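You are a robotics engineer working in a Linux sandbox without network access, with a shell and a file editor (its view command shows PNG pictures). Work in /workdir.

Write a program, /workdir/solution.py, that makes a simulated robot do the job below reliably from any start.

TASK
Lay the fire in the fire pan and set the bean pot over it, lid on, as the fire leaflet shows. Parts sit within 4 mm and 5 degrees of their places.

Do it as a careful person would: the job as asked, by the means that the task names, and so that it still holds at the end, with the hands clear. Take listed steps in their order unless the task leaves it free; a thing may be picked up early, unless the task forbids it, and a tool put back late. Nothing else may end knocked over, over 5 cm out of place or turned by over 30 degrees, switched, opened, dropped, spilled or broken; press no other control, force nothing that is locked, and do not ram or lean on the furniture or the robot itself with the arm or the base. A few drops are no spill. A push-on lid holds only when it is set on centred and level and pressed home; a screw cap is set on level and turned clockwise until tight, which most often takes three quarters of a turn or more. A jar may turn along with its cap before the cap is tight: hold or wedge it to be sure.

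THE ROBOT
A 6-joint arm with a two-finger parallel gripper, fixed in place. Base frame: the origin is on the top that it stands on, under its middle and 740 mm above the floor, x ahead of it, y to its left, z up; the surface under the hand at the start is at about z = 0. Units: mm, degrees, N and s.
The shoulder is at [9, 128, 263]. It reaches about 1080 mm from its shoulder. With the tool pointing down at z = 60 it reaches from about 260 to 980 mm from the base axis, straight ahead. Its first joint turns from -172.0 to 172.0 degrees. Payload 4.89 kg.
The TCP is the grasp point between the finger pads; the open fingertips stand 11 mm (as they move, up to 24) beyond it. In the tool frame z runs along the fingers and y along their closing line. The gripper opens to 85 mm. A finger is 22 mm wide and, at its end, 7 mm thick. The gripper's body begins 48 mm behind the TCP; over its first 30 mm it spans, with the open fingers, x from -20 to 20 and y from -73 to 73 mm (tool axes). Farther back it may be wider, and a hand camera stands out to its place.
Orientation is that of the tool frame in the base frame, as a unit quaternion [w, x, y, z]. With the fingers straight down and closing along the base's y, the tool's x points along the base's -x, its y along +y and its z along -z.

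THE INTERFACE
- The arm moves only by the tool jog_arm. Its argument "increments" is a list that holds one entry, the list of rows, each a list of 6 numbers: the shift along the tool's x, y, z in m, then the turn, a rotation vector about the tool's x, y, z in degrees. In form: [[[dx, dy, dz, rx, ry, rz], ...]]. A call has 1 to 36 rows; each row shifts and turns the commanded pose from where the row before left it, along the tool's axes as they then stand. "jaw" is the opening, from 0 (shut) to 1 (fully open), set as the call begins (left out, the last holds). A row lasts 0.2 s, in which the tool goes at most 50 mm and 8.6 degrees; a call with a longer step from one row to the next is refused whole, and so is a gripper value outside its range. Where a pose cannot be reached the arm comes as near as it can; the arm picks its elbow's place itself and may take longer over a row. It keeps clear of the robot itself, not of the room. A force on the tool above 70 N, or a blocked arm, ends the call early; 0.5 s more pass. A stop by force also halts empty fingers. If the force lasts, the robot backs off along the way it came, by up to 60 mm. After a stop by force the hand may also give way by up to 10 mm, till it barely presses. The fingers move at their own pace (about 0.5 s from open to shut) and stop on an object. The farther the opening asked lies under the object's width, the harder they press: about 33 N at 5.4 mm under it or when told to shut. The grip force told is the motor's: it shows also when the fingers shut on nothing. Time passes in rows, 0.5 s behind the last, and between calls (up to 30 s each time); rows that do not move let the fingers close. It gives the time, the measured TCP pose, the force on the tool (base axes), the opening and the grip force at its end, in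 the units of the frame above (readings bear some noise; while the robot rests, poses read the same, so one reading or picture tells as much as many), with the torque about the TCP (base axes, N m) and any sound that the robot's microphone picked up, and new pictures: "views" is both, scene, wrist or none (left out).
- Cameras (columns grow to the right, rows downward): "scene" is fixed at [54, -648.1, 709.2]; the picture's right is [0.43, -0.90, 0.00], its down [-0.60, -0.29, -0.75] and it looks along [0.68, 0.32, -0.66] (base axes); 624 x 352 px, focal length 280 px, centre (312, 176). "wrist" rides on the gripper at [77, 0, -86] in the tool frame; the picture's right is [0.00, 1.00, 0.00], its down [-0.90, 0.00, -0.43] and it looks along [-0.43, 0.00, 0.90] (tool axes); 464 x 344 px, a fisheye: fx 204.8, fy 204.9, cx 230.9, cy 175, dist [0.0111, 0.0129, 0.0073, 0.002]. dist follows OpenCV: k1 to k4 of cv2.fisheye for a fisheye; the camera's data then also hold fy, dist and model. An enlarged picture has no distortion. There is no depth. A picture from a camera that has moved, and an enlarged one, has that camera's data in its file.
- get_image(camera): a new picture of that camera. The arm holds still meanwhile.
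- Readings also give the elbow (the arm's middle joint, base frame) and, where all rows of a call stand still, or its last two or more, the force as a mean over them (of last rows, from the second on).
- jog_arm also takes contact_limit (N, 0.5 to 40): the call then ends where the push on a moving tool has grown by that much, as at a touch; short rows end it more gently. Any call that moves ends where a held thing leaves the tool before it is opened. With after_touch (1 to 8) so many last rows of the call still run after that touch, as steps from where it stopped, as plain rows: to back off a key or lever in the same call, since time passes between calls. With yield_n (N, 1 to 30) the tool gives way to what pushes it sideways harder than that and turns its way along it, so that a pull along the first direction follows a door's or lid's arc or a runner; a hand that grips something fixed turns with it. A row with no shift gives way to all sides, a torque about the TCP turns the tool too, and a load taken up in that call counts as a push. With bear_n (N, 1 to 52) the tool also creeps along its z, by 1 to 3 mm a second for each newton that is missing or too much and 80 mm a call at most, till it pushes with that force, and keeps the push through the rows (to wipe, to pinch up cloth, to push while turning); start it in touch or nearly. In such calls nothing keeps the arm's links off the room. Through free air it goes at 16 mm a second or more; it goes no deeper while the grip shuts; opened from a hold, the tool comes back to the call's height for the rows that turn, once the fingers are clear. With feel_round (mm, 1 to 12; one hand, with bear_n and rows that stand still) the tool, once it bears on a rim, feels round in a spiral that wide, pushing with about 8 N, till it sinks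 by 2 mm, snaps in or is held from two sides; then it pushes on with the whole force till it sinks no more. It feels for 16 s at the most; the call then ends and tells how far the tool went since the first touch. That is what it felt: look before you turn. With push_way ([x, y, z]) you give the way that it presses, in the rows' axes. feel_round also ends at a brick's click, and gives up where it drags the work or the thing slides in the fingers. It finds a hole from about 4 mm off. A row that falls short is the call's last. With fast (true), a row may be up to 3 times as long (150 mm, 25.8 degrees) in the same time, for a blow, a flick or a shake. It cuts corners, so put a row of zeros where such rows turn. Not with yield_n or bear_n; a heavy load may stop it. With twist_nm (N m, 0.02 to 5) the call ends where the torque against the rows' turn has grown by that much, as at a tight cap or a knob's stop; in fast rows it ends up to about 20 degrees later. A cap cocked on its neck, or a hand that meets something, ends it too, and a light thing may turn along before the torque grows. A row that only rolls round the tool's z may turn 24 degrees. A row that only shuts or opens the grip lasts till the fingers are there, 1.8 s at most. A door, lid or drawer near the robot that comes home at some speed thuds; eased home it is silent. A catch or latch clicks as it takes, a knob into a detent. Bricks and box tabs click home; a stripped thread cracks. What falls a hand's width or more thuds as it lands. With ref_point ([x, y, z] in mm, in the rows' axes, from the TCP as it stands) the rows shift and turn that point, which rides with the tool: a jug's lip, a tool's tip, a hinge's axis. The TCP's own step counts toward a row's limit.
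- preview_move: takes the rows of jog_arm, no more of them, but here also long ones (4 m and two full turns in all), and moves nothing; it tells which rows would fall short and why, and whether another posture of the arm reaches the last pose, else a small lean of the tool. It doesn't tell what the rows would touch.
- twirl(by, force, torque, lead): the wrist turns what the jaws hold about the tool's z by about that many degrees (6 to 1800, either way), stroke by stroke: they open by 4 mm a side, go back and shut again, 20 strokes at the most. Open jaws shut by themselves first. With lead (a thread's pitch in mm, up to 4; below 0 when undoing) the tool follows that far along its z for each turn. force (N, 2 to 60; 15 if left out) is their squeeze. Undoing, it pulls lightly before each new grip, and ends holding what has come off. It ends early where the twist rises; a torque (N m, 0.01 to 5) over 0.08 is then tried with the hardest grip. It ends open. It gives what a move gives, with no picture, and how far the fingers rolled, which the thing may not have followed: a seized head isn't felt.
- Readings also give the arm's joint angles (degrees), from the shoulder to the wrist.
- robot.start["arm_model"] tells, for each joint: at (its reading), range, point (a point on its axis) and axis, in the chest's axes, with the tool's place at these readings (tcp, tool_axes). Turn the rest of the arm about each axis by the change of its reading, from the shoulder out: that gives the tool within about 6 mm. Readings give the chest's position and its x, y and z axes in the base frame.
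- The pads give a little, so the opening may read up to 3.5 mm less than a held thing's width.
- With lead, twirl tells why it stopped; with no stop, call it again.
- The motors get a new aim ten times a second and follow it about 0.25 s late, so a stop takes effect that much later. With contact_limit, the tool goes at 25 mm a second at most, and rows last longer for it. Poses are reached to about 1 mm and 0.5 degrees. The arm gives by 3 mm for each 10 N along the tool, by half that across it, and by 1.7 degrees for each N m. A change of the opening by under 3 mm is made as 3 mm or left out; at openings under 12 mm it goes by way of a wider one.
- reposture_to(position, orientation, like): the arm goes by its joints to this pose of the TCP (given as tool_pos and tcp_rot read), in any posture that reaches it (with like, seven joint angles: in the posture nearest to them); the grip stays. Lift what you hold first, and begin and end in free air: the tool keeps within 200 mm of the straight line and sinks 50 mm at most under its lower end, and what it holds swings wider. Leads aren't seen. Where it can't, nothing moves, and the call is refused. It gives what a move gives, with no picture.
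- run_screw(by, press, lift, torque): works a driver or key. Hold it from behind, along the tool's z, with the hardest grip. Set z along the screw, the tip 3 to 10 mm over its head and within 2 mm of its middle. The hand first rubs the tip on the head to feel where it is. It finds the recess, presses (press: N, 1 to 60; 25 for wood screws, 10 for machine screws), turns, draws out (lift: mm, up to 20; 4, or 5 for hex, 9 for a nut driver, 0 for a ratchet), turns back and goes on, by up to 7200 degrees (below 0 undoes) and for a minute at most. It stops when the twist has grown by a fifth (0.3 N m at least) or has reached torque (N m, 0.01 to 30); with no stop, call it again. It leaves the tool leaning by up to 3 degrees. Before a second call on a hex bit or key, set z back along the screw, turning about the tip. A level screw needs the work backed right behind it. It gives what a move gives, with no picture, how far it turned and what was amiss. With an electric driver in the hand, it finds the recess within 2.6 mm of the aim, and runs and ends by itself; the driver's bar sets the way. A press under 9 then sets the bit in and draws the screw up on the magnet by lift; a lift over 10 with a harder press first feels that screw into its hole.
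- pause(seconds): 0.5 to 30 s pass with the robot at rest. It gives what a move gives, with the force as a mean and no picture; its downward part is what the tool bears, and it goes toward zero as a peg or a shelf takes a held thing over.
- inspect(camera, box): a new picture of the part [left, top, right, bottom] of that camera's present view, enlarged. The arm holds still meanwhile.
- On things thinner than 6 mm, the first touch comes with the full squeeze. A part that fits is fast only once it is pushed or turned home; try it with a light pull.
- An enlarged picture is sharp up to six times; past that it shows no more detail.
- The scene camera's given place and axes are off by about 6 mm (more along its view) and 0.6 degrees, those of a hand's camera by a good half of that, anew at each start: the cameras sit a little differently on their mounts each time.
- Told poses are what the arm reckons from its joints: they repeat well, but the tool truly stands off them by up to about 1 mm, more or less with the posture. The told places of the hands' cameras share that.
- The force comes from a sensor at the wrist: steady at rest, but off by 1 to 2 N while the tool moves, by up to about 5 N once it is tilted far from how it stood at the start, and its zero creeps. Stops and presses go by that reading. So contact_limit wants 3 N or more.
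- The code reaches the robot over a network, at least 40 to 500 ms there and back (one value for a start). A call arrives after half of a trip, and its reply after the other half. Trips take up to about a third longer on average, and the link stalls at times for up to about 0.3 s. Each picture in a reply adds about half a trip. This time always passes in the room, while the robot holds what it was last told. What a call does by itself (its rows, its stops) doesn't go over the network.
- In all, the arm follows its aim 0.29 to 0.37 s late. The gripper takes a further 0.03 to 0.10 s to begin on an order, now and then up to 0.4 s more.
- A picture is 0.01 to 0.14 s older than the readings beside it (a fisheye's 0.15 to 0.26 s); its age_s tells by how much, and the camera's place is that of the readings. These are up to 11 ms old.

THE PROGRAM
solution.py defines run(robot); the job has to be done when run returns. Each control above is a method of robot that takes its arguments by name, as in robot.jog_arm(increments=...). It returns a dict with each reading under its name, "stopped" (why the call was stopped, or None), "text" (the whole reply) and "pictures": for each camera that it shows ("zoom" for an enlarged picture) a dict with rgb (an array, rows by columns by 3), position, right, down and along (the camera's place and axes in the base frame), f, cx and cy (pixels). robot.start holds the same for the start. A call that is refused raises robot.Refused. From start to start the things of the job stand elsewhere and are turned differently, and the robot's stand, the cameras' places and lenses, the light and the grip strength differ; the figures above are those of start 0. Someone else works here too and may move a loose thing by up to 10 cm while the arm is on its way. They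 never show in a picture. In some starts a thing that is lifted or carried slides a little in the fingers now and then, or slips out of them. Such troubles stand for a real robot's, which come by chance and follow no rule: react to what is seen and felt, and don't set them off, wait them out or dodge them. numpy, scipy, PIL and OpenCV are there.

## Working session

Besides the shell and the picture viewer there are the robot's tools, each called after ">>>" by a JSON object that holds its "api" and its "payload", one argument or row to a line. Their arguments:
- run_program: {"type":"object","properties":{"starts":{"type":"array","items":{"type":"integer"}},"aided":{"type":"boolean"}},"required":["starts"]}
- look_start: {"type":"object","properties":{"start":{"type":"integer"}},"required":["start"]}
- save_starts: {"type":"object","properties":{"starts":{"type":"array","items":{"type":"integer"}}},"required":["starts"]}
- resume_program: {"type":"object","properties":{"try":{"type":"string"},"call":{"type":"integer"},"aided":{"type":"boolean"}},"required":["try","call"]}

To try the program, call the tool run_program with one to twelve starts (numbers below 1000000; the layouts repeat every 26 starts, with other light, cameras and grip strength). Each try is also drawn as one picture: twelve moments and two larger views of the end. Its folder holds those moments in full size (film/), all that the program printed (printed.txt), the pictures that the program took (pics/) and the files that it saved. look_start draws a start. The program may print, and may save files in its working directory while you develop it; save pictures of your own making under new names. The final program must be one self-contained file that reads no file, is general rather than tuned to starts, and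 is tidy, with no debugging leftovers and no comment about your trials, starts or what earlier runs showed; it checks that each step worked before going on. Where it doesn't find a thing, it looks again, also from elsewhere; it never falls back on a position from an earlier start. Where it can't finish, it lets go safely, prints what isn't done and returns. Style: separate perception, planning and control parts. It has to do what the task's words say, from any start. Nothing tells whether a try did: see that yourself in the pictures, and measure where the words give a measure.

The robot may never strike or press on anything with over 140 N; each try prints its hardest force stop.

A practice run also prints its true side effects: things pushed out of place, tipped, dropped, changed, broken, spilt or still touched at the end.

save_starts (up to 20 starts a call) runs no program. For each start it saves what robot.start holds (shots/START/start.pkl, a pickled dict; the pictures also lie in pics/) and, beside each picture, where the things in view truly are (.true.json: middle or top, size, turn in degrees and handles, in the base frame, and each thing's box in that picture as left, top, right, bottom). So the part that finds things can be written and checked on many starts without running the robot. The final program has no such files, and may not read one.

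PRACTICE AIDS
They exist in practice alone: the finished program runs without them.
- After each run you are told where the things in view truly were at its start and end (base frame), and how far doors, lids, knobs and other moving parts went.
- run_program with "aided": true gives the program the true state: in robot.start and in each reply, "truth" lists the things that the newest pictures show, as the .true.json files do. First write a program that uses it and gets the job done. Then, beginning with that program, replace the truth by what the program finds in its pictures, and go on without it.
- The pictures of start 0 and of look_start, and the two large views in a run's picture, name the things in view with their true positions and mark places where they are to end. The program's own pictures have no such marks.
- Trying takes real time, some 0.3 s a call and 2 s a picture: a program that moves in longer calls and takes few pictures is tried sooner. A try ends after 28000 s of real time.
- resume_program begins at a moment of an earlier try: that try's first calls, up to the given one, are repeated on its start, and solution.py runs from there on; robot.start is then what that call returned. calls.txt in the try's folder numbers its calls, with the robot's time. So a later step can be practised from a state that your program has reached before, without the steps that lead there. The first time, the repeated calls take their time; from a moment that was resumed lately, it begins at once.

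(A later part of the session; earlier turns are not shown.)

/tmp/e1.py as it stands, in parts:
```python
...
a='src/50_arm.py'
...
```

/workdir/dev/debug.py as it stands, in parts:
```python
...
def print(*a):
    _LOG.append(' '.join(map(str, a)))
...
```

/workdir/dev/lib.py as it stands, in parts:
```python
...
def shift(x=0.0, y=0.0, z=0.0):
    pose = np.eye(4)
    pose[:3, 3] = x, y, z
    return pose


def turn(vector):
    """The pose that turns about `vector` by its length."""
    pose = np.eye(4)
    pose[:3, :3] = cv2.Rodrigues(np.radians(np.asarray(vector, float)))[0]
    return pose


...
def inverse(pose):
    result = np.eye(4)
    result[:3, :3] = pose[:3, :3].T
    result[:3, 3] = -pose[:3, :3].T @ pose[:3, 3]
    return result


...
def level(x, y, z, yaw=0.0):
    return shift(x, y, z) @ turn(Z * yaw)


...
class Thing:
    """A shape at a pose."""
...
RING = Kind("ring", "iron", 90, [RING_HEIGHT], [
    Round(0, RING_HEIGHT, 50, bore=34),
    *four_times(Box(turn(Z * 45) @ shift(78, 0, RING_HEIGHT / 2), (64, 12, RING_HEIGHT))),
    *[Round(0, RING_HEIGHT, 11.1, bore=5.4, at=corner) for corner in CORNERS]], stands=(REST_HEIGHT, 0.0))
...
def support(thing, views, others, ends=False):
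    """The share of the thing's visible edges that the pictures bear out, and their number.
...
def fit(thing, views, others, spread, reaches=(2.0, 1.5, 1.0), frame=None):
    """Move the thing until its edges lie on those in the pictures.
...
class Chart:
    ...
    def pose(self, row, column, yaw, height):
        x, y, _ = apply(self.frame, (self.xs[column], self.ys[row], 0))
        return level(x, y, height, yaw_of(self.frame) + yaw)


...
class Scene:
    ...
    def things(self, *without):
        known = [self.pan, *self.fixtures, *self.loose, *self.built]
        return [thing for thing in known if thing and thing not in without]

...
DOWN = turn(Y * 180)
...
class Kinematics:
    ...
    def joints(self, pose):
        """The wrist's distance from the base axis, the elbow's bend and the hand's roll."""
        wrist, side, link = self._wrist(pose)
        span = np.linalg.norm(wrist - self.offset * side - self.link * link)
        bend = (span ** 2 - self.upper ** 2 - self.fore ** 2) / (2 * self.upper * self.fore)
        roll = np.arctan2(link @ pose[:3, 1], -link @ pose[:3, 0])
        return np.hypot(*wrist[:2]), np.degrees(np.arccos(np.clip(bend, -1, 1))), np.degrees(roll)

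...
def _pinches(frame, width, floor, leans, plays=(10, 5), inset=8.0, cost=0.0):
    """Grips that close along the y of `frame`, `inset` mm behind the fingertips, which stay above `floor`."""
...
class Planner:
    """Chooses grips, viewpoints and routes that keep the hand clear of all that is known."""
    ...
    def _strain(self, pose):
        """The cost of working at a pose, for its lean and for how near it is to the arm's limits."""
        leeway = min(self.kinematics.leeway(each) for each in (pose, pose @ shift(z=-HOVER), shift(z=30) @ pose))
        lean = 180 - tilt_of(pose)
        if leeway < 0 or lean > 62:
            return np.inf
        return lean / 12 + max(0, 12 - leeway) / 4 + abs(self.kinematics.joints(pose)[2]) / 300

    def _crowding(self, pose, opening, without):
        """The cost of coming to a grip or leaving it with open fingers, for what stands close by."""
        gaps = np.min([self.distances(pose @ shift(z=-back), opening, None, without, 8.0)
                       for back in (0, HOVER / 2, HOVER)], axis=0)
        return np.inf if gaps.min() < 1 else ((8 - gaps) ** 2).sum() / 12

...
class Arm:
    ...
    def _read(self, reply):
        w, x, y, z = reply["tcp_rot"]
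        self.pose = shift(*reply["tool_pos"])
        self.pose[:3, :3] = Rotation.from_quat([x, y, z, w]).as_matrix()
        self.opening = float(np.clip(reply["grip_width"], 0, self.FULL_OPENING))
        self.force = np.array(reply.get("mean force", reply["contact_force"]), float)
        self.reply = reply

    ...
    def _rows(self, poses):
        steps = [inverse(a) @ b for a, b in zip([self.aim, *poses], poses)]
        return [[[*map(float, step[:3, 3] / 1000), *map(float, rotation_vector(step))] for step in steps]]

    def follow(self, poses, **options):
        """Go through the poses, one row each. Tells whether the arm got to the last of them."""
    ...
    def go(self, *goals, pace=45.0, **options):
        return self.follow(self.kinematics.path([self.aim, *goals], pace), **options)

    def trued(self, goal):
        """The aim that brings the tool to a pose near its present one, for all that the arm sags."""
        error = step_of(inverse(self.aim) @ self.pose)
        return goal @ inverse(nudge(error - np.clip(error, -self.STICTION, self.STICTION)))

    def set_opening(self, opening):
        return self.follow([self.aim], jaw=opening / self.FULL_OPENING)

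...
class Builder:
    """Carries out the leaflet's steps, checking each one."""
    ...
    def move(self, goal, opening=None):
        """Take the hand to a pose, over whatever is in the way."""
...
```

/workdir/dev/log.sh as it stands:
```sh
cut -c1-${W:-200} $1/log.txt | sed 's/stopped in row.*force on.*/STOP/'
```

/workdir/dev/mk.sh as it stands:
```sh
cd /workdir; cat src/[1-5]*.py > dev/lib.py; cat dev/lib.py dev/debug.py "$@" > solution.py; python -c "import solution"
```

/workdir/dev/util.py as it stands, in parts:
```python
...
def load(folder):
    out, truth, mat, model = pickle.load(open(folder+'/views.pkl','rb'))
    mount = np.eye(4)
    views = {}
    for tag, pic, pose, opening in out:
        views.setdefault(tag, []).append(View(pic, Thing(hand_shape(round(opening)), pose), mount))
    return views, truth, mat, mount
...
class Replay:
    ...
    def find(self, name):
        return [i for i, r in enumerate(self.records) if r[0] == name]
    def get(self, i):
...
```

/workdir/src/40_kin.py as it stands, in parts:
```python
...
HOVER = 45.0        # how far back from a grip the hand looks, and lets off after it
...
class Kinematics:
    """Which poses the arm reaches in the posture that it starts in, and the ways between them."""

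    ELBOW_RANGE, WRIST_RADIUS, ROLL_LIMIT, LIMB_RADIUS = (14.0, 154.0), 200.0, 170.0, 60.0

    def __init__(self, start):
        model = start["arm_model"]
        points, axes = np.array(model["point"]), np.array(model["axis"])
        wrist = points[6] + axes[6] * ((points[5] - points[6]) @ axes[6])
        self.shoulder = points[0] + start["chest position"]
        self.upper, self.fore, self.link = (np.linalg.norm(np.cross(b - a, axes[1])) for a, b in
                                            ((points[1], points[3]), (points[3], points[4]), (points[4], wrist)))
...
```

```bash
cd /workdir && cat > dev/resume.py <<'E'


# ---- resume harness: a Builder in the state that an earlier try recorded
def _load_record(folder, index):
    records = pickle.load(open(folder + '/records.pkl', 'rb'))
    mounts = []
    class U(pickle.Unpickler):
        def persistent_load(self, pid):
            if pid[0] == 'shape': return globals()[pid[1]]
            mounts.append(pid[4]); return None
    import sys, types
    sys.modules['lib'] = types.SimpleNamespace(**globals())
    for name, n, data in records:
        if name == 'confirm': U(io.BytesIO(data)).load(); break
    found = [U(io.BytesIO(data)).load()[0] for name, n, data in records if name == 'grip']
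    return [a for a in found if index(a)][0][0].scene, mounts[0]
def _resumed(robot, folder, start, index):
    first = pickle.load(open(f'/workdir/shots/{start % 26}/start.pkl', 'rb'))
    class R:
        Refused = robot.Refused
        def __getattr__(self, name): return getattr(robot, name)
    r = R(); r.start = first
    b = Builder(r)
    b.arm._read(robot.pause(seconds=0.5)); b.arm.aim = b.arm.pose
    b.arm.follow([b.arm.aim]); 
    b.scene, b.arm.mount[:] = _load_record(folder, index)
    b.steps = b.scene.steps
    b.planner = Planner(b.arm.kinematics, b.scene, b.arm.eye)
    return b
E
cat > dev/exp_ring.py <<'E'
def _run(robot):
    b = _resumed(robot, '/workdir/runs/019_start4', 4, lambda a: a[1].shape is RING)
    arm, step = b.arm, b.steps[14]
    ring = [p for p in b.scene.loose if p.shape is RING][0]
    r = robot.preview_move(increments=arm._rows([shift(220, 178, 235) @ turn(Z * a) @ DOWN for a in (0, -60, -120, -170, 100)]))
    print(r['text']); print({k: v for k, v in r.items() if k != 'text'})
    for lean, side in ((24, 1), (28, 1), (24, -1), (18, -1), (12, -1)):
        gs = [g for g in _pinches(turn(Z * 90 * (1 - side)) @ shift(y=42), 17.5, -5, (lean,), plays=(7,))]
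        gs = [g for g in gs if (ring.pose @ g.pose)[0, 2] < 0]
        for g in gs:
            p = ring.pose @ g.pose
            print(lean, side, g.pose[:3, 3], np.array(arm.kinematics.joints(p)), b.planner._strain(p), b.planner._crowding(p, g.opening, [ring]), robot.preview_move(increments=arm._rows([shift(z=150) @ p, p @ shift(z=-45), p, shift(z=30) @ p, shift(z=100) @ p]))['text'][:300])
E
sh dev/mk.sh dev/resume.py dev/exp_ring.py
```

```text
(no output)
```

>>> {"api": "resume_program", "payload": {
  "try": "019_start4",
  "call": 239,
  "aided": true
}}

```text
start 4: the program ran to its end; ended at 368 s after 15 calls; force stops 0; side effects: none; picture: runs/020_start4/film.png
truly, at the start (base frame, mm): fire grate middle [750.0, 93.0, 18.0], turned 0.0 degrees; fire starter middle [304.0, -85.0, 27.0], turned -6.0 degrees; kindling stick middle [474.0, -85.0, 21.0], turned -177.0 degrees; kindling stick middle [470.0, -160.0, 21.0], turned -174.0 degrees; kindling stick middle [740.0, -40.0, 21.0], turned 0.0 degrees; kindling stick middle [740.0, -89.0, 21.0], turned 0.0 degrees; kindling stick middle [740.0, -138.0, 21.0], turned 0.0 degrees; kindling stick middle [897.0, -40.0, 21.0], turned 0.0 degrees; kindling stick middle [956.0, 20.0, 21.0], turned -9.0 degrees; kindling stick middle [897.0, -138.0, 21.0], turned 0.0 degrees; steel leg middle [380.0, -17.0, 76.0], turned 0.0 degrees; steel leg middle [380.0, 38.0, 76.0], turned 0.0 degrees; steel leg middle [380.0, 93.0, 76.0], turned 0.0 degrees; steel leg middle [380.0, 148.0, 76.0], turned 0.0 degrees; pot ring middle [230.0, 73.0, 25.0], turned 0.0 degrees; blue bean pot middle [904.0, 155.0, 40.0], turned 156.0 degrees
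truly, at the end (base frame, mm): fire grate middle [545.0, 63.0, 22.0], turned 0.0 degrees; fire starter middle [545.0, 63.0, 42.0], turned 0.0 degrees; kindling stick middle [545.0, 102.0, 36.0], turned 180.0 degrees; kindling stick middle [505.0, 63.0, 54.0], turned -90.0 degrees; kindling stick middle [545.0, 23.0, 36.0], turned 0.0 degrees; kindling stick middle [586.0, 63.0, 54.0], turned -90.0 degrees; kindling stick middle [546.0, 22.0, 72.0], turned 0.0 degrees; kindling stick middle [546.0, 103.0, 72.0], turned 0.0 degrees; kindling stick middle [506.0, 63.0, 90.0], turned -90.0 degrees; kindling stick middle [586.0, 63.0, 90.0], turned 90.0 degrees; steel leg middle [628.0, -20.0, 80.0], turned 1.0 degrees; steel leg middle [628.0, 146.0, 80.0], turned 30.0 degrees; steel leg middle [462.0, 146.0, 80.0], turned 0.0 degrees; steel leg middle [462.0, -20.0, 80.0], turned -30.0 degrees; pot ring middle [230.0, 73.0, 25.0], turned 0.0 degrees; blue bean pot middle [904.0, 155.0, 40.0], turned 156.0 degrees
```

```bash
cd /workdir && cat runs/020_start4/log.txt; python - <<'E'
import pickle
s=pickle.load(open('/workdir/shots/4/start.pkl','rb')); print(s['arm_model'])
E
```

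```text
would fall short: row 4, 5 (row 4: joint 6 at its end (1 is at the shoulder); short by 1.0 mm and 8.0 degrees; another posture of the arm reaches the last pose)
{'stopped': None, 'would fall short': 'row 4, 5 (row 4: joint 6 at its end (1 is at the shoulder); short by 1.0 mm and 8.0 degrees; another posture of the arm reaches the last pose)', 'truth': [{'name': 'fire grate', 'centre': [545.0, 63.0, 22.0], 'size': [130.0, 130.0, 11.0], 'yaw': 0.0, 'tilt': 0, 'foot_top_z': [16.0, 27.0]}, {'name': 'fire starter', 'centre': [545.0, 63.0, 42.0], 'size': [30.0, 30.0, 30.0], 'yaw': 0.0, 'tilt': 0, 'foot_top_z': [27.0, 57.0]}, {'name': 'kindling stick', 'centre': [545.0, 102.0, 36.0], 'size': [125.0, 18.0, 18.0], 'yaw': 180.0, 'tilt': 0, 'foot_top_z': [27.0, 45.0]}, {'name': 'kindling stick', 'centre': [505.0, 63.0, 54.0], 'size': [125.0, 18.0, 18.0], 'yaw': -90.0, 'tilt': 0, 'foot_top_z': [45.0, 63.0]}, {'name': 'kindling stick', 'centre': [545.0, 23.0, 36.0], 'size': [125.0, 18.0, 18.0], 'yaw': 0.0, 'tilt': 0, 'foot_top_z': [27.0, 45.0]}, {'name': 'kindling stick', 'centre': [586.0, 63.0, 54.0], 'size': [125.0, 18.0, 18.0], 'yaw': -90.0, 'tilt': 0, 'foot_top_z': [45.0, 63.0]}, {'name': 'kindling stick', 'centre': [546.0, 22.0, 72.0], 'size': [125.0, 18.0, 18.0], 'yaw': 0.0, 'tilt': 0, 'foot_top_z': [63.0, 81.0]}, {'name': 'kindling stick', 'centre': [546.0, 103.0, 72.0], 'size': [125.0, 18.0, 18.0], 'yaw': 0.0, 'tilt': 0, 'foot_top_z': [63.0, 81.0]}, {'name': 'kindling stick', 'centre': [506.0, 63.0, 90.0], 'size': [125.0, 18.0, 18.0], 'yaw': -90.0, 'tilt': 0, 'foot_top_z': [81.0, 99.0]}, {'name': 'kindling stick', 'centre': [586.0, 63.0, 90.0], 'size': [125.0, 18.0, 18.0], 'yaw': 90.0, 'tilt': 0, 'foot_top_z': [81.0, 99.0]}, {'name': 'steel leg', 'centre': [628.0, -20.0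, 80.0], 'size': [20.0, 20.0, 128.0], 'yaw': 1.0, 'tilt': 0, 'foot_top_z': [16.0, 144.0]}, {'name': 'steel leg', 'centre': [628.0, 146.0, 80.0], 'size': [20.0, 20.0, 128.0], 'yaw': 30.0, 'tilt': 0, 'foot_top_z': [16.0, 144.0]}, {'name': 'steel leg', 'centre': [462.0, 146.0, 80.0], 'size': [20.0, 20.0, 128.0], 'yaw': 0.0, 'tilt': 0, 'foot_top_z': [16.0, 144.0]}, {'name': 'steel leg', 'centre': [462.0, -20.0, 80.0], 'size': [20.0, 20.0, 128.0], 'yaw': -30.0, 'tilt': 0, 'foot_top_z': [16.0, 144.0]}, {'name': 'pot ring', 'centre': [230.0, 73.0, 25.0], 'size': [189.0, 188.0, 8.0], 'yaw': 0.0, 'tilt': 0, 'foot_top_z': [21.0, 29.0]}, {'name': 'blue bean pot', 'centre': [904.0, 155.0, 40.0], 'size': [98.0, 132.0, 56.0], 'yaw': 156.0, 'tilt': 0, 'foot_top_z': [12.0, 68.0]}], 'pictures': {}}
24 1 [ 6.64 42.   21.69] [297.7  155.05  -3.98] inf 0.8816387871113401 every row is in reach
24 1 [ 6.64 42.   21.69] [297.7  155.05 176.02] inf 0.8816387871113401 every row is in reach
28 1 [ 7.66 42.   21.64] [312.75 152.26  -3.63] 4.476069696403362 0.8958965932742086 every row is in reach
28 1 [ 7.66 42.   21.64] [312.75 152.26 176.37] inf 0.8958965932742106 every row is in reach
24 -1 [  6.64 -42.    21.69] [276.81 158.65 158.94] inf 0.8856298965035817 every row is in reach
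24 -1 [  6.64 -42.    21.69] [276.81 158.65 -21.06] inf 0.8856298965035817 every row is in reach
18 -1 [  5.04 -42.    21.53] [251.72 163.28 155.65] inf inf would fall short: row 3, 4 (row 3: the arm would meet the robot's body; short by 42.0 mm and 0.0 degrees; another posture of the arm reaches the last pose)
18 -1 [  5.04 -42.    21.53] [251.72 163.28 -24.35] inf inf would fall short: row 3, 4 (row 3: the arm would meet the robot's body; short by 42.0 mm and 0.0 degrees; another posture of the arm reaches the last pose)
12 -1 [  3.39 -42.    21.07] [225.8  168.19 151.62] inf inf would fall short: row 2, 3, 4, 5 (row 2: the arm would meet the robot's body; short by 49.0 mm and 0.0 degrees; another posture of the arm reaches the last pose)
12 -1 [  3.39 -42.    21.07] [225.8  168.19 -28.38] inf inf would fall short: row 2, 3, 4, 5 (row 2: the arm would meet the robot's body; short by 49.0 mm and 0.0 degrees; no clear posture reaches the last pose from here; it does with the tool turned by [-15.0, 0.0, 3.0] degrees about the base axes)
SCORE gra ? sta ? sti ? sti ? sti ? sti ? sti ? sti ? sti ? sti ? leg ? leg ? leg ? leg ? rin ? pot ? lid ?
{'at': [-45.11, 11.42, 0.0, 96.43, 107.89, 90.02, -45.14], 'range': [[-170.0, 170.0], [-95.0, 112.0], [0.0, 0.0], [2.0, 164.0], [-66.0, 273.0], [-170.0, 170.0], [-175.0, 175.0]], 'point': [[60.0, 0.0, 0.0], [157.8, 97.4, 0.0], [157.8, 97.4, 0.0], [124.3, -54.7, 416.6], [387.7, -319.0, 296.5], [477.6, -229.4, 296.5], [548.2, -300.3, 196.5]], 'axis': [[0.0, 0.0, 1.0], [0.7085, 0.7057, 0.0], [0.0, 0.0, 0.0], [0.7085, 0.7057, 0.0], [-0.7085, -0.7057, 0.0], [-0.7057, 0.7085, -0.0007], [0.0003, -0.0007, -1.0]], 'slides': [False, False, False, False, False, False, False], 'tcp': [548.3, -300.4, 54.5], 'tool_axes': [[-1.0, -0.0005, -0.0003],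 [-0.0005, 1.0, -0.0007], [0.0003, -0.0007, -1.0]]}
```

```bash
cd /workdir && sed -i 's/ELBOW_RANGE, WRIST_RADIUS, ROLL_LIMIT, LIMB_RADIUS = (14.0, 154.0)/ELBOW_RANGE, WRIST_RADIUS, ROLL_LIMIT, LIMB_RADIUS = (14.0, 158.5)/' src/40_kin.py && cat > dev/exp_ring.py <<'E'
def _run(robot):
    b = _resumed(robot, '/workdir/runs/019_start4', 4, lambda a: a[1].shape is RING)
    arm, step = b.arm, b.steps[14]
    ring = [p for p in b.scene.loose if p.shape is RING][0]
    def truth():
        t = [t for t in robot.get_image(camera='wrist')['truth'] if 'ring' in t['name']]
        return t[0] if t else None
    def trial(frame, width, floor, lean, touch, tag):
        gs = [g for g in _pinches(frame, width, floor, (lean,), plays=(7,))]
        g = min(gs, key=lambda g: b.planner._strain(ring.pose @ g.pose) + 5 * ((ring.pose @ g.pose)[0, 2] > 0.01))
        pick = ring.pose @ g.pose
        b.move(pick @ shift(z=-HOVER), g.opening)
        arm.go(arm.trued(pick), pace=5.0, contact_limit=6.0)
        if touch:
            arm.go(shift(z=-6) @ arm.aim, pace=1.0, contact_limit=3.0)
            arm.go(shift(z=touch) @ arm.aim)
        z0 = arm.pose[2, 3] - pick[2, 3]
        arm.set_opening(0); start = arm.aim
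        f0 = robot.pause(seconds=0.5)
        try:
            arm.go(shift(z=25) @ start, pace=10.0)
            f1 = robot.pause(seconds=0.5); t1 = truth()
            arm.go(shift(0, -100, 25) @ start, shift(0, 0, 25) @ start, shift(0, -100, 25) @ start, shift(z=25) @ start, pace=35.0)
            robot.pause(seconds=3); t2 = truth()
            print('NOTE', tag, 'lean', lean, 'dz', round(z0, 1), 'w', arm.opening, f0['contact_force'], f1['contact_force'], f1['moment'], t1['centre'], t1['tilt'], t2['centre'], t2['tilt'])
        except Dropped:
            print('NOTE', tag, lean, 'DROPPED')
            t = truth(); ring.pose = level(*t['centre'][:2], t['centre'][2] - 4, t['yaw']); arm.set_opening(g.opening); arm.go(shift(z=40) @ arm.aim); return None
        return g, start
    def put(r, where=None):
        if r is None: return
        g, start = r
        if where is not None:
            b.held = Thing(RING, inverse(g.pose)); b.scene.loose.remove(ring)
            b.move(shift(z=25) @ where @ g.pose); b.held = None; b.scene.loose.append(ring)
        arm.go(shift(z=-35) @ arm.aim, pace=3.0, contact_limit=4.0); arm.set_opening(g.opening); arm.go(arm.aim @ shift(z=-HOVER))
        t = truth(); ring.pose = level(*t['centre'][:2], t['centre'][2] - 4, t['yaw'])
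    put(trial(shift(y=42), 17.5, -5, 22, 0, 'rests'), level(800, -50, 12))
    for lean in (0, 12, 24):
        put(trial(shift(y=42), 17.5, 2, lean, 0, 'mat'))
        put(trial(shift(y=42), 17.5, 2, lean, 0.7, 'mat touch'))
    for lean in (0, 20):
        put(trial(turn(Z * 45) @ shift(x=66), 12, 2, lean, 0.7, 'arm touch'))
E
sh dev/mk.sh dev/resume.py dev/exp_ring.py
```

```text
(no output)
```

>>> {"api": "resume_program", "payload": {
  "try": "019_start4",
  "call": 239,
  "aided": true
}}

```text
start 4: the program ran to its end; ended at 547 s after 132 calls; force stops 0; side effects: bf ring on the floor; picture: runs/021_start4/film.png
truly, at the start (base frame, mm): fire grate middle [750.0, 93.0, 18.0], turned 0.0 degrees; fire starter middle [304.0, -85.0, 27.0], turned -6.0 degrees; kindling stick middle [474.0, -85.0, 21.0], turned -177.0 degrees; kindling stick middle [470.0, -160.0, 21.0], turned -174.0 degrees; kindling stick middle [740.0, -40.0, 21.0], turned 0.0 degrees; kindling stick middle [740.0, -89.0, 21.0], turned 0.0 degrees; kindling stick middle [740.0, -138.0, 21.0], turned 0.0 degrees; kindling stick middle [897.0, -40.0, 21.0], turned 0.0 degrees; kindling stick middle [956.0, 20.0, 21.0], turned -9.0 degrees; kindling stick middle [897.0, -138.0, 21.0], turned 0.0 degrees; steel leg middle [380.0, -17.0, 76.0], turned 0.0 degrees; steel leg middle [380.0, 38.0, 76.0], turned 0.0 degrees; steel leg middle [380.0, 93.0, 76.0], turned 0.0 degrees; steel leg middle [380.0, 148.0, 76.0], turned 0.0 degrees; pot ring middle [230.0, 73.0, 25.0], turned 0.0 degrees; blue bean pot middle [904.0, 155.0, 40.0], turned 156.0 degrees
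truly, at the end (base frame, mm): fire grate middle [545.0, 63.0, 22.0], turned 0.0 degrees; kindling stick middle [545.0, 102.0, 36.0], turned 180.0 degrees; kindling stick middle [505.0, 63.0, 54.0], turned -90.0 degrees; kindling stick middle [545.0, 23.0, 36.0], turned 0.0 degrees; kindling stick middle [586.0, 63.0, 54.0], turned -90.0 degrees; kindling stick middle [546.0, 23.0, 72.0], turned 0.0 degrees; kindling stick middle [546.0, 103.0, 72.0], turned 0.0 degrees; kindling stick middle [506.0, 63.0, 90.0], turned -90.0 degrees; kindling stick middle [586.0, 63.0, 90.0], turned 90.0 degrees; steel leg middle [628.0, -20.0, 80.0], turned 1.0 degrees; steel leg middle [628.0, 146.0, 80.0], turned 30.0 degrees; steel leg middle [462.0, 146.0, 80.0], turned 0.0 degrees; steel leg middle [462.0, -20.0, 80.0], turned -30.0 degrees; pot ring middle [736.0, -416.0, -597.0], turned -39.0 degrees; blue bean pot middle [904.0, 155.0, 40.0], turned 156.0 degrees; blue pot lid middle [215.0, -104.0, 31.0], turned 0.0 degrees
```

```bash
cd /workdir && W=220 sh dev/log.sh runs/021_start4
```

```text
    touch 9 True t=371.3 at [236.  114.5  42.6] err [-0.05  0.29 -0.07] w=31.7 F=[ 0.  0. -1.]
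    shut 1 True t=372.4 at [235.9 114.6  42.5] err [-0.15  0.39 -0.17] w=18.0 F=[-0.25 -0.08  0.71]
    jog 12 False t=377.4 at [236.5  35.2  67. ] err [  0.45 -79.01  -0.67] w=18.0 F=[-0.3  1.1 -6.5] REPLY out of reach, approached as far as the arm can: row 3 (row 3: the arm would meet the robot's body; short by 21.0 
NOTE rests lean 22 dz -0.1 w 18.0 [-0.2, 0.2, -1.4] [-0.5, 0.3, -6.8] [0.17, 0.06, -0.01] [230.0, 74.0, 50.0] 0 [230.0, -5.0, 50.0] 0
    touch 12 False t=390.2 at [805.3  -9.7  38.8] err [-0.81 -1.7  15.13] w=18.0 F=[-0.3 -0.3 -2.5]
    touch 10 True t=396.5 at [798.3 -10.   38.1] err [-1.55 -2.2  -0.22] w=31.7 F=[-0.6  0.   0.1]
    shut 1 True t=397.7 at [798.4  -9.9  38.3] err [-1.45 -2.1  -0.02] w=17.6 F=[-0.38 -0.24  0.39]
NOTE mat lean 0 dz -0.2 w 17.6 [0.2, 0.0, 0.5] [0.3, 0.0, -5.3] [0.21, 0.04, -0.01] [798.0, -50.0, 39.0] 2 [798.0, -51.0, 39.0] 2
    touch 12 False t=411.2 at [798.8  -9.2  38.7] err [-1.05 -1.4  10.38] w=17.6 F=[-0.1  0.1 -2.3]
    touch 10 True t=417.1 at [799.8  -8.4  38.6] err [-0.31 -2.17  0.28] w=32.3 F=[-0.4 -0.4  0. ]
    touch 6 False t=418.7 at [799.7  -8.3  35.6] err [-0.41 -2.07  3.28] w=32.3 F=[-0.3 -0.5  0.3]
    shut 1 True t=420.8 at [799.6  -8.8  36.8] err [-0.51 -2.57  0.5 ] w=17.6 F=[ 0.05 -1.51  0.1 ]
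NOTE mat touch lean 0 dz -1.7 w 17.6 [0.7, -2.4, 0.5] [-0.4, -0.1, -5.4] [0.23, -0.07, -0.03] [798.0, -49.0, 40.0] 1 [798.0, -49.0, 40.0] 0
    touch 12 False t=434.1 at [799.4  -8.4  36.9] err [-0.71 -2.17 10.6 ] w=17.6 F=[-0.8  0.1 -2.4]
    touch 10 True t=440.2 at [802.   -7.7  40.2] err [-1.2  -1.5   0.19] w=32.3 F=[-0.1  0.   0. ]
    shut 1 True t=441.3 at [802.4  -8.1  41. ] err [-0.8  -1.9   0.99] w=17.2 F=[ 0.02 -1.15  1.13]
    jog 12 EXC t=446.2 at [801.6 -90.6  65.5] err [ -1.6  -84.4    0.49] w=0.0 F=[ 0.3 -0.1 -1.1] REPLY stopped in row 3: the held thing left the tool; the commanded pose is now the measured one
NOTE mat 12 DROPPED
    touch 9 True t=452.1 at [801.9 -37.9  40. ] err [ 0.04  0.41 -0.07] w=31.9 F=[-0.1 -0.6 -0.4]
    touch 6 False t=453.6 at [801.9 -37.7  37.3] err [0.04 0.61 3.23] w=31.9 F=[ 0.7  0.2 -0.2]
    shut 1 True t=455.7 at [802.2 -38.   38.8] err [0.34 0.31 0.8 ] w=17.6 F=[ 1.34 -0.61 -0.14]
NOTE mat touch lean 12 dz -1.6 w 17.6 [1.8, -1.0, 0.5] [-0.8, 0.5, -6.4] [0.15, -0.02, 0.02] [807.0, -79.0, 40.0] 0 [807.0, -79.0, 40.0] 0
    touch 12 False t=469.3 at [801.8 -38.1  38.7] err [-0.06  0.21 10.7 ] w=17.6 F=[ 0.7  0.  -3. ]
    touch 9 True t=475.2 at [804.6 -36.6  40.8] err [-0.16 -0.06  0.11] w=32.3 F=[ 0.1 -0.2 -1.4]
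    shut 1 True t=476.3 at [804.6 -36.9  41.2] err [-0.16 -0.36  0.51] w=16.7 F=[-0.18 -0.6  -0.29]
    jog 12 EXC t=481.5 at [ 804.9 -132.8   65.9] err [  0.14 -96.26   0.21] w=0.0 F=[ 0.  -0.2 -1.7] REPLY stopped in row 4: the held thing left the tool; the commanded pose is now the measured one
NOTE mat 24 DROPPED
    touch 9 True t=487.6 at [805.  -83.5  41.1] err [-0.33  0.2   0.51] w=31.9 F=[ 0.6  0.6 -1.4]
    touch 6 False t=489.3 at [804.9 -83.5  38.1] err [-0.43  0.2   3.51] w=31.9 F=[-0.2  0.8 -1.5]
    shut 1 True t=491.3 at [804.9 -83.8  39.3] err [-0.43 -0.1   0.5 ] w=16.7 F=[-0.72 -0.29 -0.87]
    jog 12 EXC t=496.9 at [804.8 -95.5  64.4] err [ -0.53 -11.8    0.6 ] w=0.0 F=[-0.1  0.5 -1.6] REPLY stopped in row 7: the held thing left the tool; the commanded pose is now the measured one
NOTE mat touch 24 DROPPED
    touch 9 True t=506.2 at [ 836.1 -104.8   36.3] err [-0.09 -0.16 -0.1 ] w=26.0 F=[-0.1  0.4 -0.3]
    touch 6 False t=507.5 at [ 836.2 -104.8   36.2] err [ 0.01 -0.16  5.8 ] w=26.0 F=[-0.7  0.1  0.5]
    shut 1 True t=509.8 at [ 836.1 -104.6   37.1] err [-0.09  0.04  0.2 ] w=12.1 F=[ 0.05  0.13 -0.1 ]
NOTE arm touch lean 0 dz 0.8 w 11.7 [0.3, 0.1, -0.1] [-0.4, -0.5, -4.9] [0.23, -0.05, -0.02] [827.0, -166.0, 26.0] 28 [827.0, -172.0, 24.0] 31
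    touch 12 False t=521.9 at [ 836.3 -104.7   56.1] err [ 0.11 -0.06 29.2 ] w=11.7 F=[ 0.3 -0.3 -4.6]
    touch 10 False t=528.5 at [ 836.8 -108.8   38.3] err [-0.14  1.48  4.15] w=26.0 F=[-0.3  0.2 -1. ]
    touch 6 False t=529.8 at [ 836.8 -108.8   38.3] err [-0.35 -0.01  6.02] w=26.0 F=[-0.3  0.1 -1.2]
    shut 1 True t=531.8 at [ 836.8 -108.9   39.2] err [-0.35 -0.11  0.22] w=12.1 F=[ 0.03  0.06 -1.76]
NOTE arm touch lean 20 dz 4.6 w 12.1 [0.2, -0.4, -1.9] [0.1, -0.7, -3.9] [-0.07, 0.11, 0.06] [827.0, -177.0, 22.0] 31 [828.0, -178.0, 21.0] 33
    touch 12 False t=544.1 at [ 837.2 -109.8   54.6] err [ 0.05 -1.01 25.62] w=12.1 F=[ 0.3  0.1 -5. ]
SCORE gra ? sta ? sti ? sti ? sti ? sti ? sti ? sti ? sti ? sti ? leg ? leg ? leg ? leg ? rin ? pot ? lid ?
```

```bash
cd /workdir && sh dev/mk.sh && cat > dev/t13.py <<'E'
from util import *
import collections
for run in sys.argv[1:]:
    R = Replay('/workdir/runs/'+run); low=[]; t0=time.time(); n=0
    for i in R.find('drift')+R.find('check'):
        (scene, step, view, *held), _ = R.get(i)
        for k, s in enumerate(scene.steps):
            if s.part and s is not step:
                others = scene.things(s.part) + held
                sh, c = support(s.part, [view], others); n+=1
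                if c >= 15 and sh < 0.5:
                    th = fit(s.part, [view], others, (1.5,1.5,1,.1,.1,1)); sh2, c2 = support(th, [view], others)
                    low.append(f"{R.records[i][0]}{R.records[i][1]+1}:{scene.steps.index(step)}/{k} {sh:.2f}({c}) {sh2:.2f}")
    print(run, n, round(time.time()-t0), len(low), '; '.join(low[:14]))
E
cd dev; python t13.py 018_start7 019_start{2,4,6,9,12}
```

```text
018_start7 72 2 11 drift34:3/0 0.37(78) 0.54; drift35:3/0 0.47(66) 0.54; drift36:3/0 0.45(73) 0.50; drift37:3/0 0.24(64) 0.25; drift38:3/0 0.28(76) 0.27; drift39:3/0 0.26(76) 0.25; drift40:3/0 0.25(76) 0.26; drift41:3/0 0.27(78) 0.27; drift42:3/0 0.26(76) 0.27; drift43:3/0 0.25(77) 0.26; check26:3/0 0.50(177) 0.70
019_start2 408 4 18 drift40:7/5 0.35(19) 0.48; drift41:7/5 0.49(16) 0.60; drift41:7/6 0.46(22) 0.75; drift60:11/5 0.35(16) 0.60; drift60:11/6 0.24(18) 0.44; drift61:11/5 0.30(19) 0.63; drift75:14/5 0.48(31) 0.49; drift75:14/10 0.22(30) 0.24; drift75:14/11 0.37(117) 0.48; drift76:14/5 0.47(31) 0.48; drift76:14/10 0.24(24) 0.28; drift76:14/11 0.37(100) 0.46; drift80:15/10 0.02(18) 0.01; drift81:15/10 0.14(19) 0.12
019_start4 273 2 2 drift28:5/4 0.48(23) 0.80; drift58:11/1 0.49(24) 0.58
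019_start6 298 2 5 drift25:4/3 0.37(17) 0.43; drift41:7/6 0.49(22) 0.68; drift60:11/1 0.46(21) 0.52; drift71:13/5 0.43(18) 0.44; check52:9/8 0.48(80) 0.93
019_start9 408 3 9 drift39:7/6 0.49(30) 0.82; drift73:14/5 0.41(28) 0.44; drift74:14/5 0.41(26) 0.47; drift78:15/4 0.48(28) 0.44; drift78:15/7 0.45(44) 0.62; drift79:15/2 0.42(46) 0.66; drift79:15/7 0.04(43) 0.07; drift84:16/15 0.45(18) 0.52; check80:15/10 0.46(28) 0.55
019_start12 418 4 24 drift18:3/2 0.41(30) 0.80; drift34:6/5 0.50(25) 0.69; drift38:7/4 0.45(45) 0.76; drift39:7/6 0.36(76) 0.89; drift43:8/1 0.45(117) 0.41; drift43:8/2 0.40(33) 0.29; drift43:8/4 0.46(81) 0.84; drift44:8/1 0.48(95) 0.48; drift59:11/1 0.47(17) 0.43; drift59:11/5 0.31(29) 0.42; drift69:13/0 0.49(65) 0.73; drift69:13/1 0.44(16) 0.40; drift74:14/0 0.30(40) 0.29; drift74:14/5 0.05(19) 0.05
```

```bash
cd /workdir && for r in 018_start1 019_start6 019_start8 019_start12; do grep -B6 -A5 "proud 32" runs/$r/log.txt | grep -v "confirm\|shut" | cut -c1-190 | sed 's/  */ /g' | head -12; echo; done; grep -h -B6 "LAID pot" runs/019_start{9,11,12,14}/log.txt runs/018_start1/log.txt | grep -v drift | cut -c1-190 | sed 's/  */ /g'
```

```text
 inhand leg share 0.87 shift [-0.67 -2.04 -0.07] rot [ 1.52 -0.13 0.06] world [629.22 80.63 72.18] yaw -0.2 tilt 1.7 | est-true [1.97 1.45 0.15] -0.0
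 [67] drift [ 0.2 -0.3]
 inhand leg share 0.90 shift [ 0.58 0.1 -0.01] rot [0.22 0.16 0.04] world [628.72 80.24 56.47] yaw -0.2 tilt 0.4 | est-true [1.78 1.65 0.46] 0.0
 [68] drift [-0.04 0.02]
 touch 28 False t=357.1 at [627.5 80.4 163.9] err [-1.79 2.42 37.98] w=19.6 F=[-0.6 0.4 0.5]
 proud 32.1
 inhand leg share 0.91 shift [ 0.45 -0.32 -0.16] rot [0.05 0.25 0.07] world [627.84 80.81 56.53] yaw 0.1 tilt 0.3 | est-true [1.3 0.9 0.52] 0.0
 [69] drift [ 0.01 -0.16]
 touch 28 False t=362.0 at [627.7 80.1 164.1] err [-1.67 2.02 38.48] w=19.6 F=[-0.3 -0.2 0. ]
 proud 32.4
 inhand leg share 0.90 shift [ 0.58 0.05 -0.16] rot [ 0.04 0.22 -0.01] world [627.36 81.25 56.09] yaw 0.1 tilt 0.5 | est-true [1.06 1.38 0.09] -0.0
 [70] drift [-0.03 -0.14]

 inhand leg share 0.90 shift [ 0.57 -0.11 0.12] rot [-0.23 0.05 0.07] world [626.04 -19.52 71.79] yaw -0.3 tilt 0.3 | est-true [ 0.47 -1.74 0.79] -0.0 T0
 [65] drift [ 0.42 -0.29]
 inhand leg share 0.91 shift [ 0.36 -0.38 -0.04] rot [-0.02 0.1 0.09] world [627.56 -20.44 56.13] yaw 0.3 tilt 0.3 | est-true [-0.04 -1.69 0.13] 0.0 T0
 [66] drift [ 0.51 -0.33]
 touch 28 False t=390.6 at [629.1 -19.2 164.8] err [-0.65 2.3 37.97] w=19.6 F=[ 0.3 -0.4 1.1]
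 proud 32.2
 inhand leg share 0.91 shift [ 0.48 0.34 -0.03] rot [ 0.03 0.18 -0.04] world [627.41 -20.21 56.46] yaw 0.3 tilt 0.5 | est-true [-0. -1.54 0.45] -0.0 T1
 [67] drift [ 0.54 -0.36]
 touch 28 False t=400.6 at [629.6 -20.4 133.1] err [-0.11 0.86 6.5 ] w=19.6 F=[ 0.7 -0.1 1. ]
 proud 0.5
 [68] LAID leg share 0.93 off [ 0.88 -0.73] yaw -0.0 | est-true [ 0.95 -1.51 -0.06] 0.0 T0
--

 inhand leg share 0.88 shift [-0.72 -1.33 -0.03] rot [ 0.34 -0.03 0.02] world [ 382.54 -342.75 72.23] yaw -75.1 tilt 0.2 | est-true [-0.19 -1.88 0.23] -0.0 T0
 [74] drift [-0.75 -0.97]
 inhand leg share 0.92 shift [ 0.53 -0.04 0.14] rot [-0.09 0.08 -0. ] world [ 383.2 -341.8 56.49] yaw -74.9 tilt 0.4 | est-true [ 0.16 -1.35 0.49] 0.0 T0
 [75] drift [-0.22 -0. ]
 touch 28 False t=428.4 at [ 385.1 -341. 164.5] err [ 1.33 0.58 38.36] w=19.6 F=[-0.5 -0.9 1.7]
 proud 32.4
 inhand leg share 0.91 shift [-0.03 0.32 -0.11] rot [ 0.01 0.13 -0.04] world [ 384.3 -341.39 56.4 ] yaw -74.9 tilt 0.3 | est-true [-0.01 -1.67 0.4 ] 0.0 T0
 [76] drift [-0.01 -0.09]
 touch 28 False t=438.0 at [ 384.6 -341.4 132.3] err [0.56 0.29 6.14] w=19.6 F=[-0.6 -0.6 1.8]
 proud 0.3
 [77] LAID leg share 0.93 off [ 0.17 -0.07] yaw -0.0 | est-true [-0.22 -1.33 -0.07] 0.0 T0

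 inhand leg share 0.89 shift [-0.11 -0.31 0.1 ] rot [ 1. -0.07 -0.01] world [626.59 245.83 71.8 ] yaw 0.5 tilt 0.9 | est-true [ 0.65 1.81 -0.21] -0.0 T1
 [53] drift [ 0.61 -0.05]
 inhand leg share 0.91 shift [ 0.44 -0.31 -0.07] rot [0.2 0.28 0. ] world [626.92 246.22 56.07] yaw 0.0 tilt 0.5 | est-true [0.42 1.66 0.07] -0.0 T0
 [54] drift [ 0.84 -0.03]
 touch 28 False t=278.8 at [628.1 245.3 165.1] err [ 0. -1.14 38.05] w=19.7 F=[0.3 0.4 0.3]
 proud 32.1
 inhand leg share 0.92 shift [ 0.48 -0.15 -0.19] rot [ 0.03 0.2 -0.02] world [627.11 246.8 56.37] yaw 0.3 tilt 0.3 | est-true [0.57 1.76 0.37] -0.0 T0
 [55] drift [ 0.87 -0.13]
 touch 28 False t=288.0 at [627.5 245.4 133.2] err [-0.6 -1.09 6.34] w=19.7 F=[ 0.1 -0.4 0.1]
 proud 0.4
 [56] LAID leg share 0.92 off [ 0.92 -0.25] yaw -0.0 | est-true [0.28 1.19 0.01] -0.0 T0

 inhand pot share 0.85 shift [-2.64 -4.81 3.38] rot [ 3.83 -0.98 2.47] world [597.67 155.24 154.84] yaw 177.9 tilt 4.2 | est-true [ 1.13 0.24 -0.24] 0.9 T4
 inhand pot share 0.80 shift [-0. -0.87 -0.2 ] rot [ 0.72 -0.24 0.49] world [596.26 161.88 143.19] yaw 179.8 tilt 0.7 | est-true [1.06 0.14 0.18] 0.8 T1
 touch 7 False t=441.5 at [597.4 114.5 197.3] err [-0.17 -2.06 6.71] w=5.2 F=[ 0.1 0.7 -2. ]
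 proud 0.8
 [80] LAID pot share 0.88 off [-1.57 -1.4 ] yaw 0.9 | est-true [ 0.35 -0.08 -0.07] 1.0 T0
--
 inhand pot share 0.90 shift [-1.2 4.88 6.85] rot [-5.37 -1.12 0.27] world [599.31 163.19 152.34] yaw 0.2 tilt 5.8 | est-true [-0.43 -1.49 0.19] -0.8 T5
 inhand pot share 0.92 shift [-0.38 -0.71 0.75] rot [ 0.53 -0.03 0.1 ] world [594.47 162.5 142.26] yaw 0.3 tilt 0.3 | est-true [-0.39 -2.44 0.26] -0.7 T2
 touch 7 False t=442.7 at [636.8 187.7 200.7] err [-0.29 -0.07 6.28] w=4.5 F=[ 0.6 0.7 -2.7]
 proud 0.4
 [82] LAID pot share 0.90 off [0.35 0.94] yaw 0.5 | est-true [ 0.3 -1.74 -0.04] 0.7 T0
--
 inhand pot share 0.89 shift [-0.18 4.63 2.86] rot [-3.73 -0.79 0.58] world [548.76 167.45 155.92] yaw -0.6 tilt 4.0 | est-true [-0.1 -0.13 -0.14] -0.6 T4
 inhand pot share 0.89 shift [0.28 0.22 0.35] rot [-0.14 0.18 0.51] world [544.39 165.05 143.12] yaw -0.2 tilt 0.5 | est-true [-0.44 -0.13 0.12] -1.2 T2
 touch 7 False t=404.5 at [585.4 188.8 195.9] err [0.46 1.61 5.7 ] w=4.3 F=[-0.6 -0.1 -3.5]
 proud -0.3
 [81] LAID pot share 0.88 off [0.32 1.67] yaw 0.5 | est-true [-0.33 0.96 0. ] -1.4 T0
--
 inhand pot share 0.87 shift [-1.7 -4.87 3.5 ] rot [ 4.33 -1.12 -0.23] world [600.01 159.45 154.61] yaw -179.7 tilt 4.6 | est-true [0.28 0.89 0.52] 1.3 T4
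 inhand pot share 0.89 shift [ 0.88 0.42 -0.59] rot [-0.36 0.43 -0.1 ] world [595.87 162.66 143.2 ] yaw -179.7 tilt 0.4 | est-true [0.07 0.59 0.2 ] 1.3 T1
 touch 7 False t=421.5 at [619.7 122.2 196.5] err [0.71 0.28 6.49] w=5.3 F=[-0.6 -0.1 -1.7]
 proud 0.5
 [80] LAID pot share 0.90 off [ 0.63 -0.38] yaw 0.1 | est-true [-0.04 0.56 -0.07] 1.2 T0
--
 inhand pot share 0.90 shift [-0.61 5.06 2.53] rot [-4.1 -0.83 0.38] world [550.52 167.94 155.96] yaw -0.3 tilt 4.6 | est-true [ 0.36 -0.73 -0.13] -0.3
 inhand pot share 0.92 shift [-0.33 0.44 0.55] rot [ 0.39 -0.06 -0.05] world [546.94 163.86 142.1 ] yaw 0.3 tilt 0.3 | est-true [ 1.05 -0.05 0.1 ] 0.3
 touch 7 False t=440.6 at [585.6 187.7 196.4] err [-0.69 1.44 5.75] w=4.4 F=[-1.4 -0.3 -3.2]
 proud 0.2
 [86] LAID pot share 0.90 off [-0.36 1.67] yaw -0.5 | est-true [ 0.61 0.47 -0.01] -0.4
```

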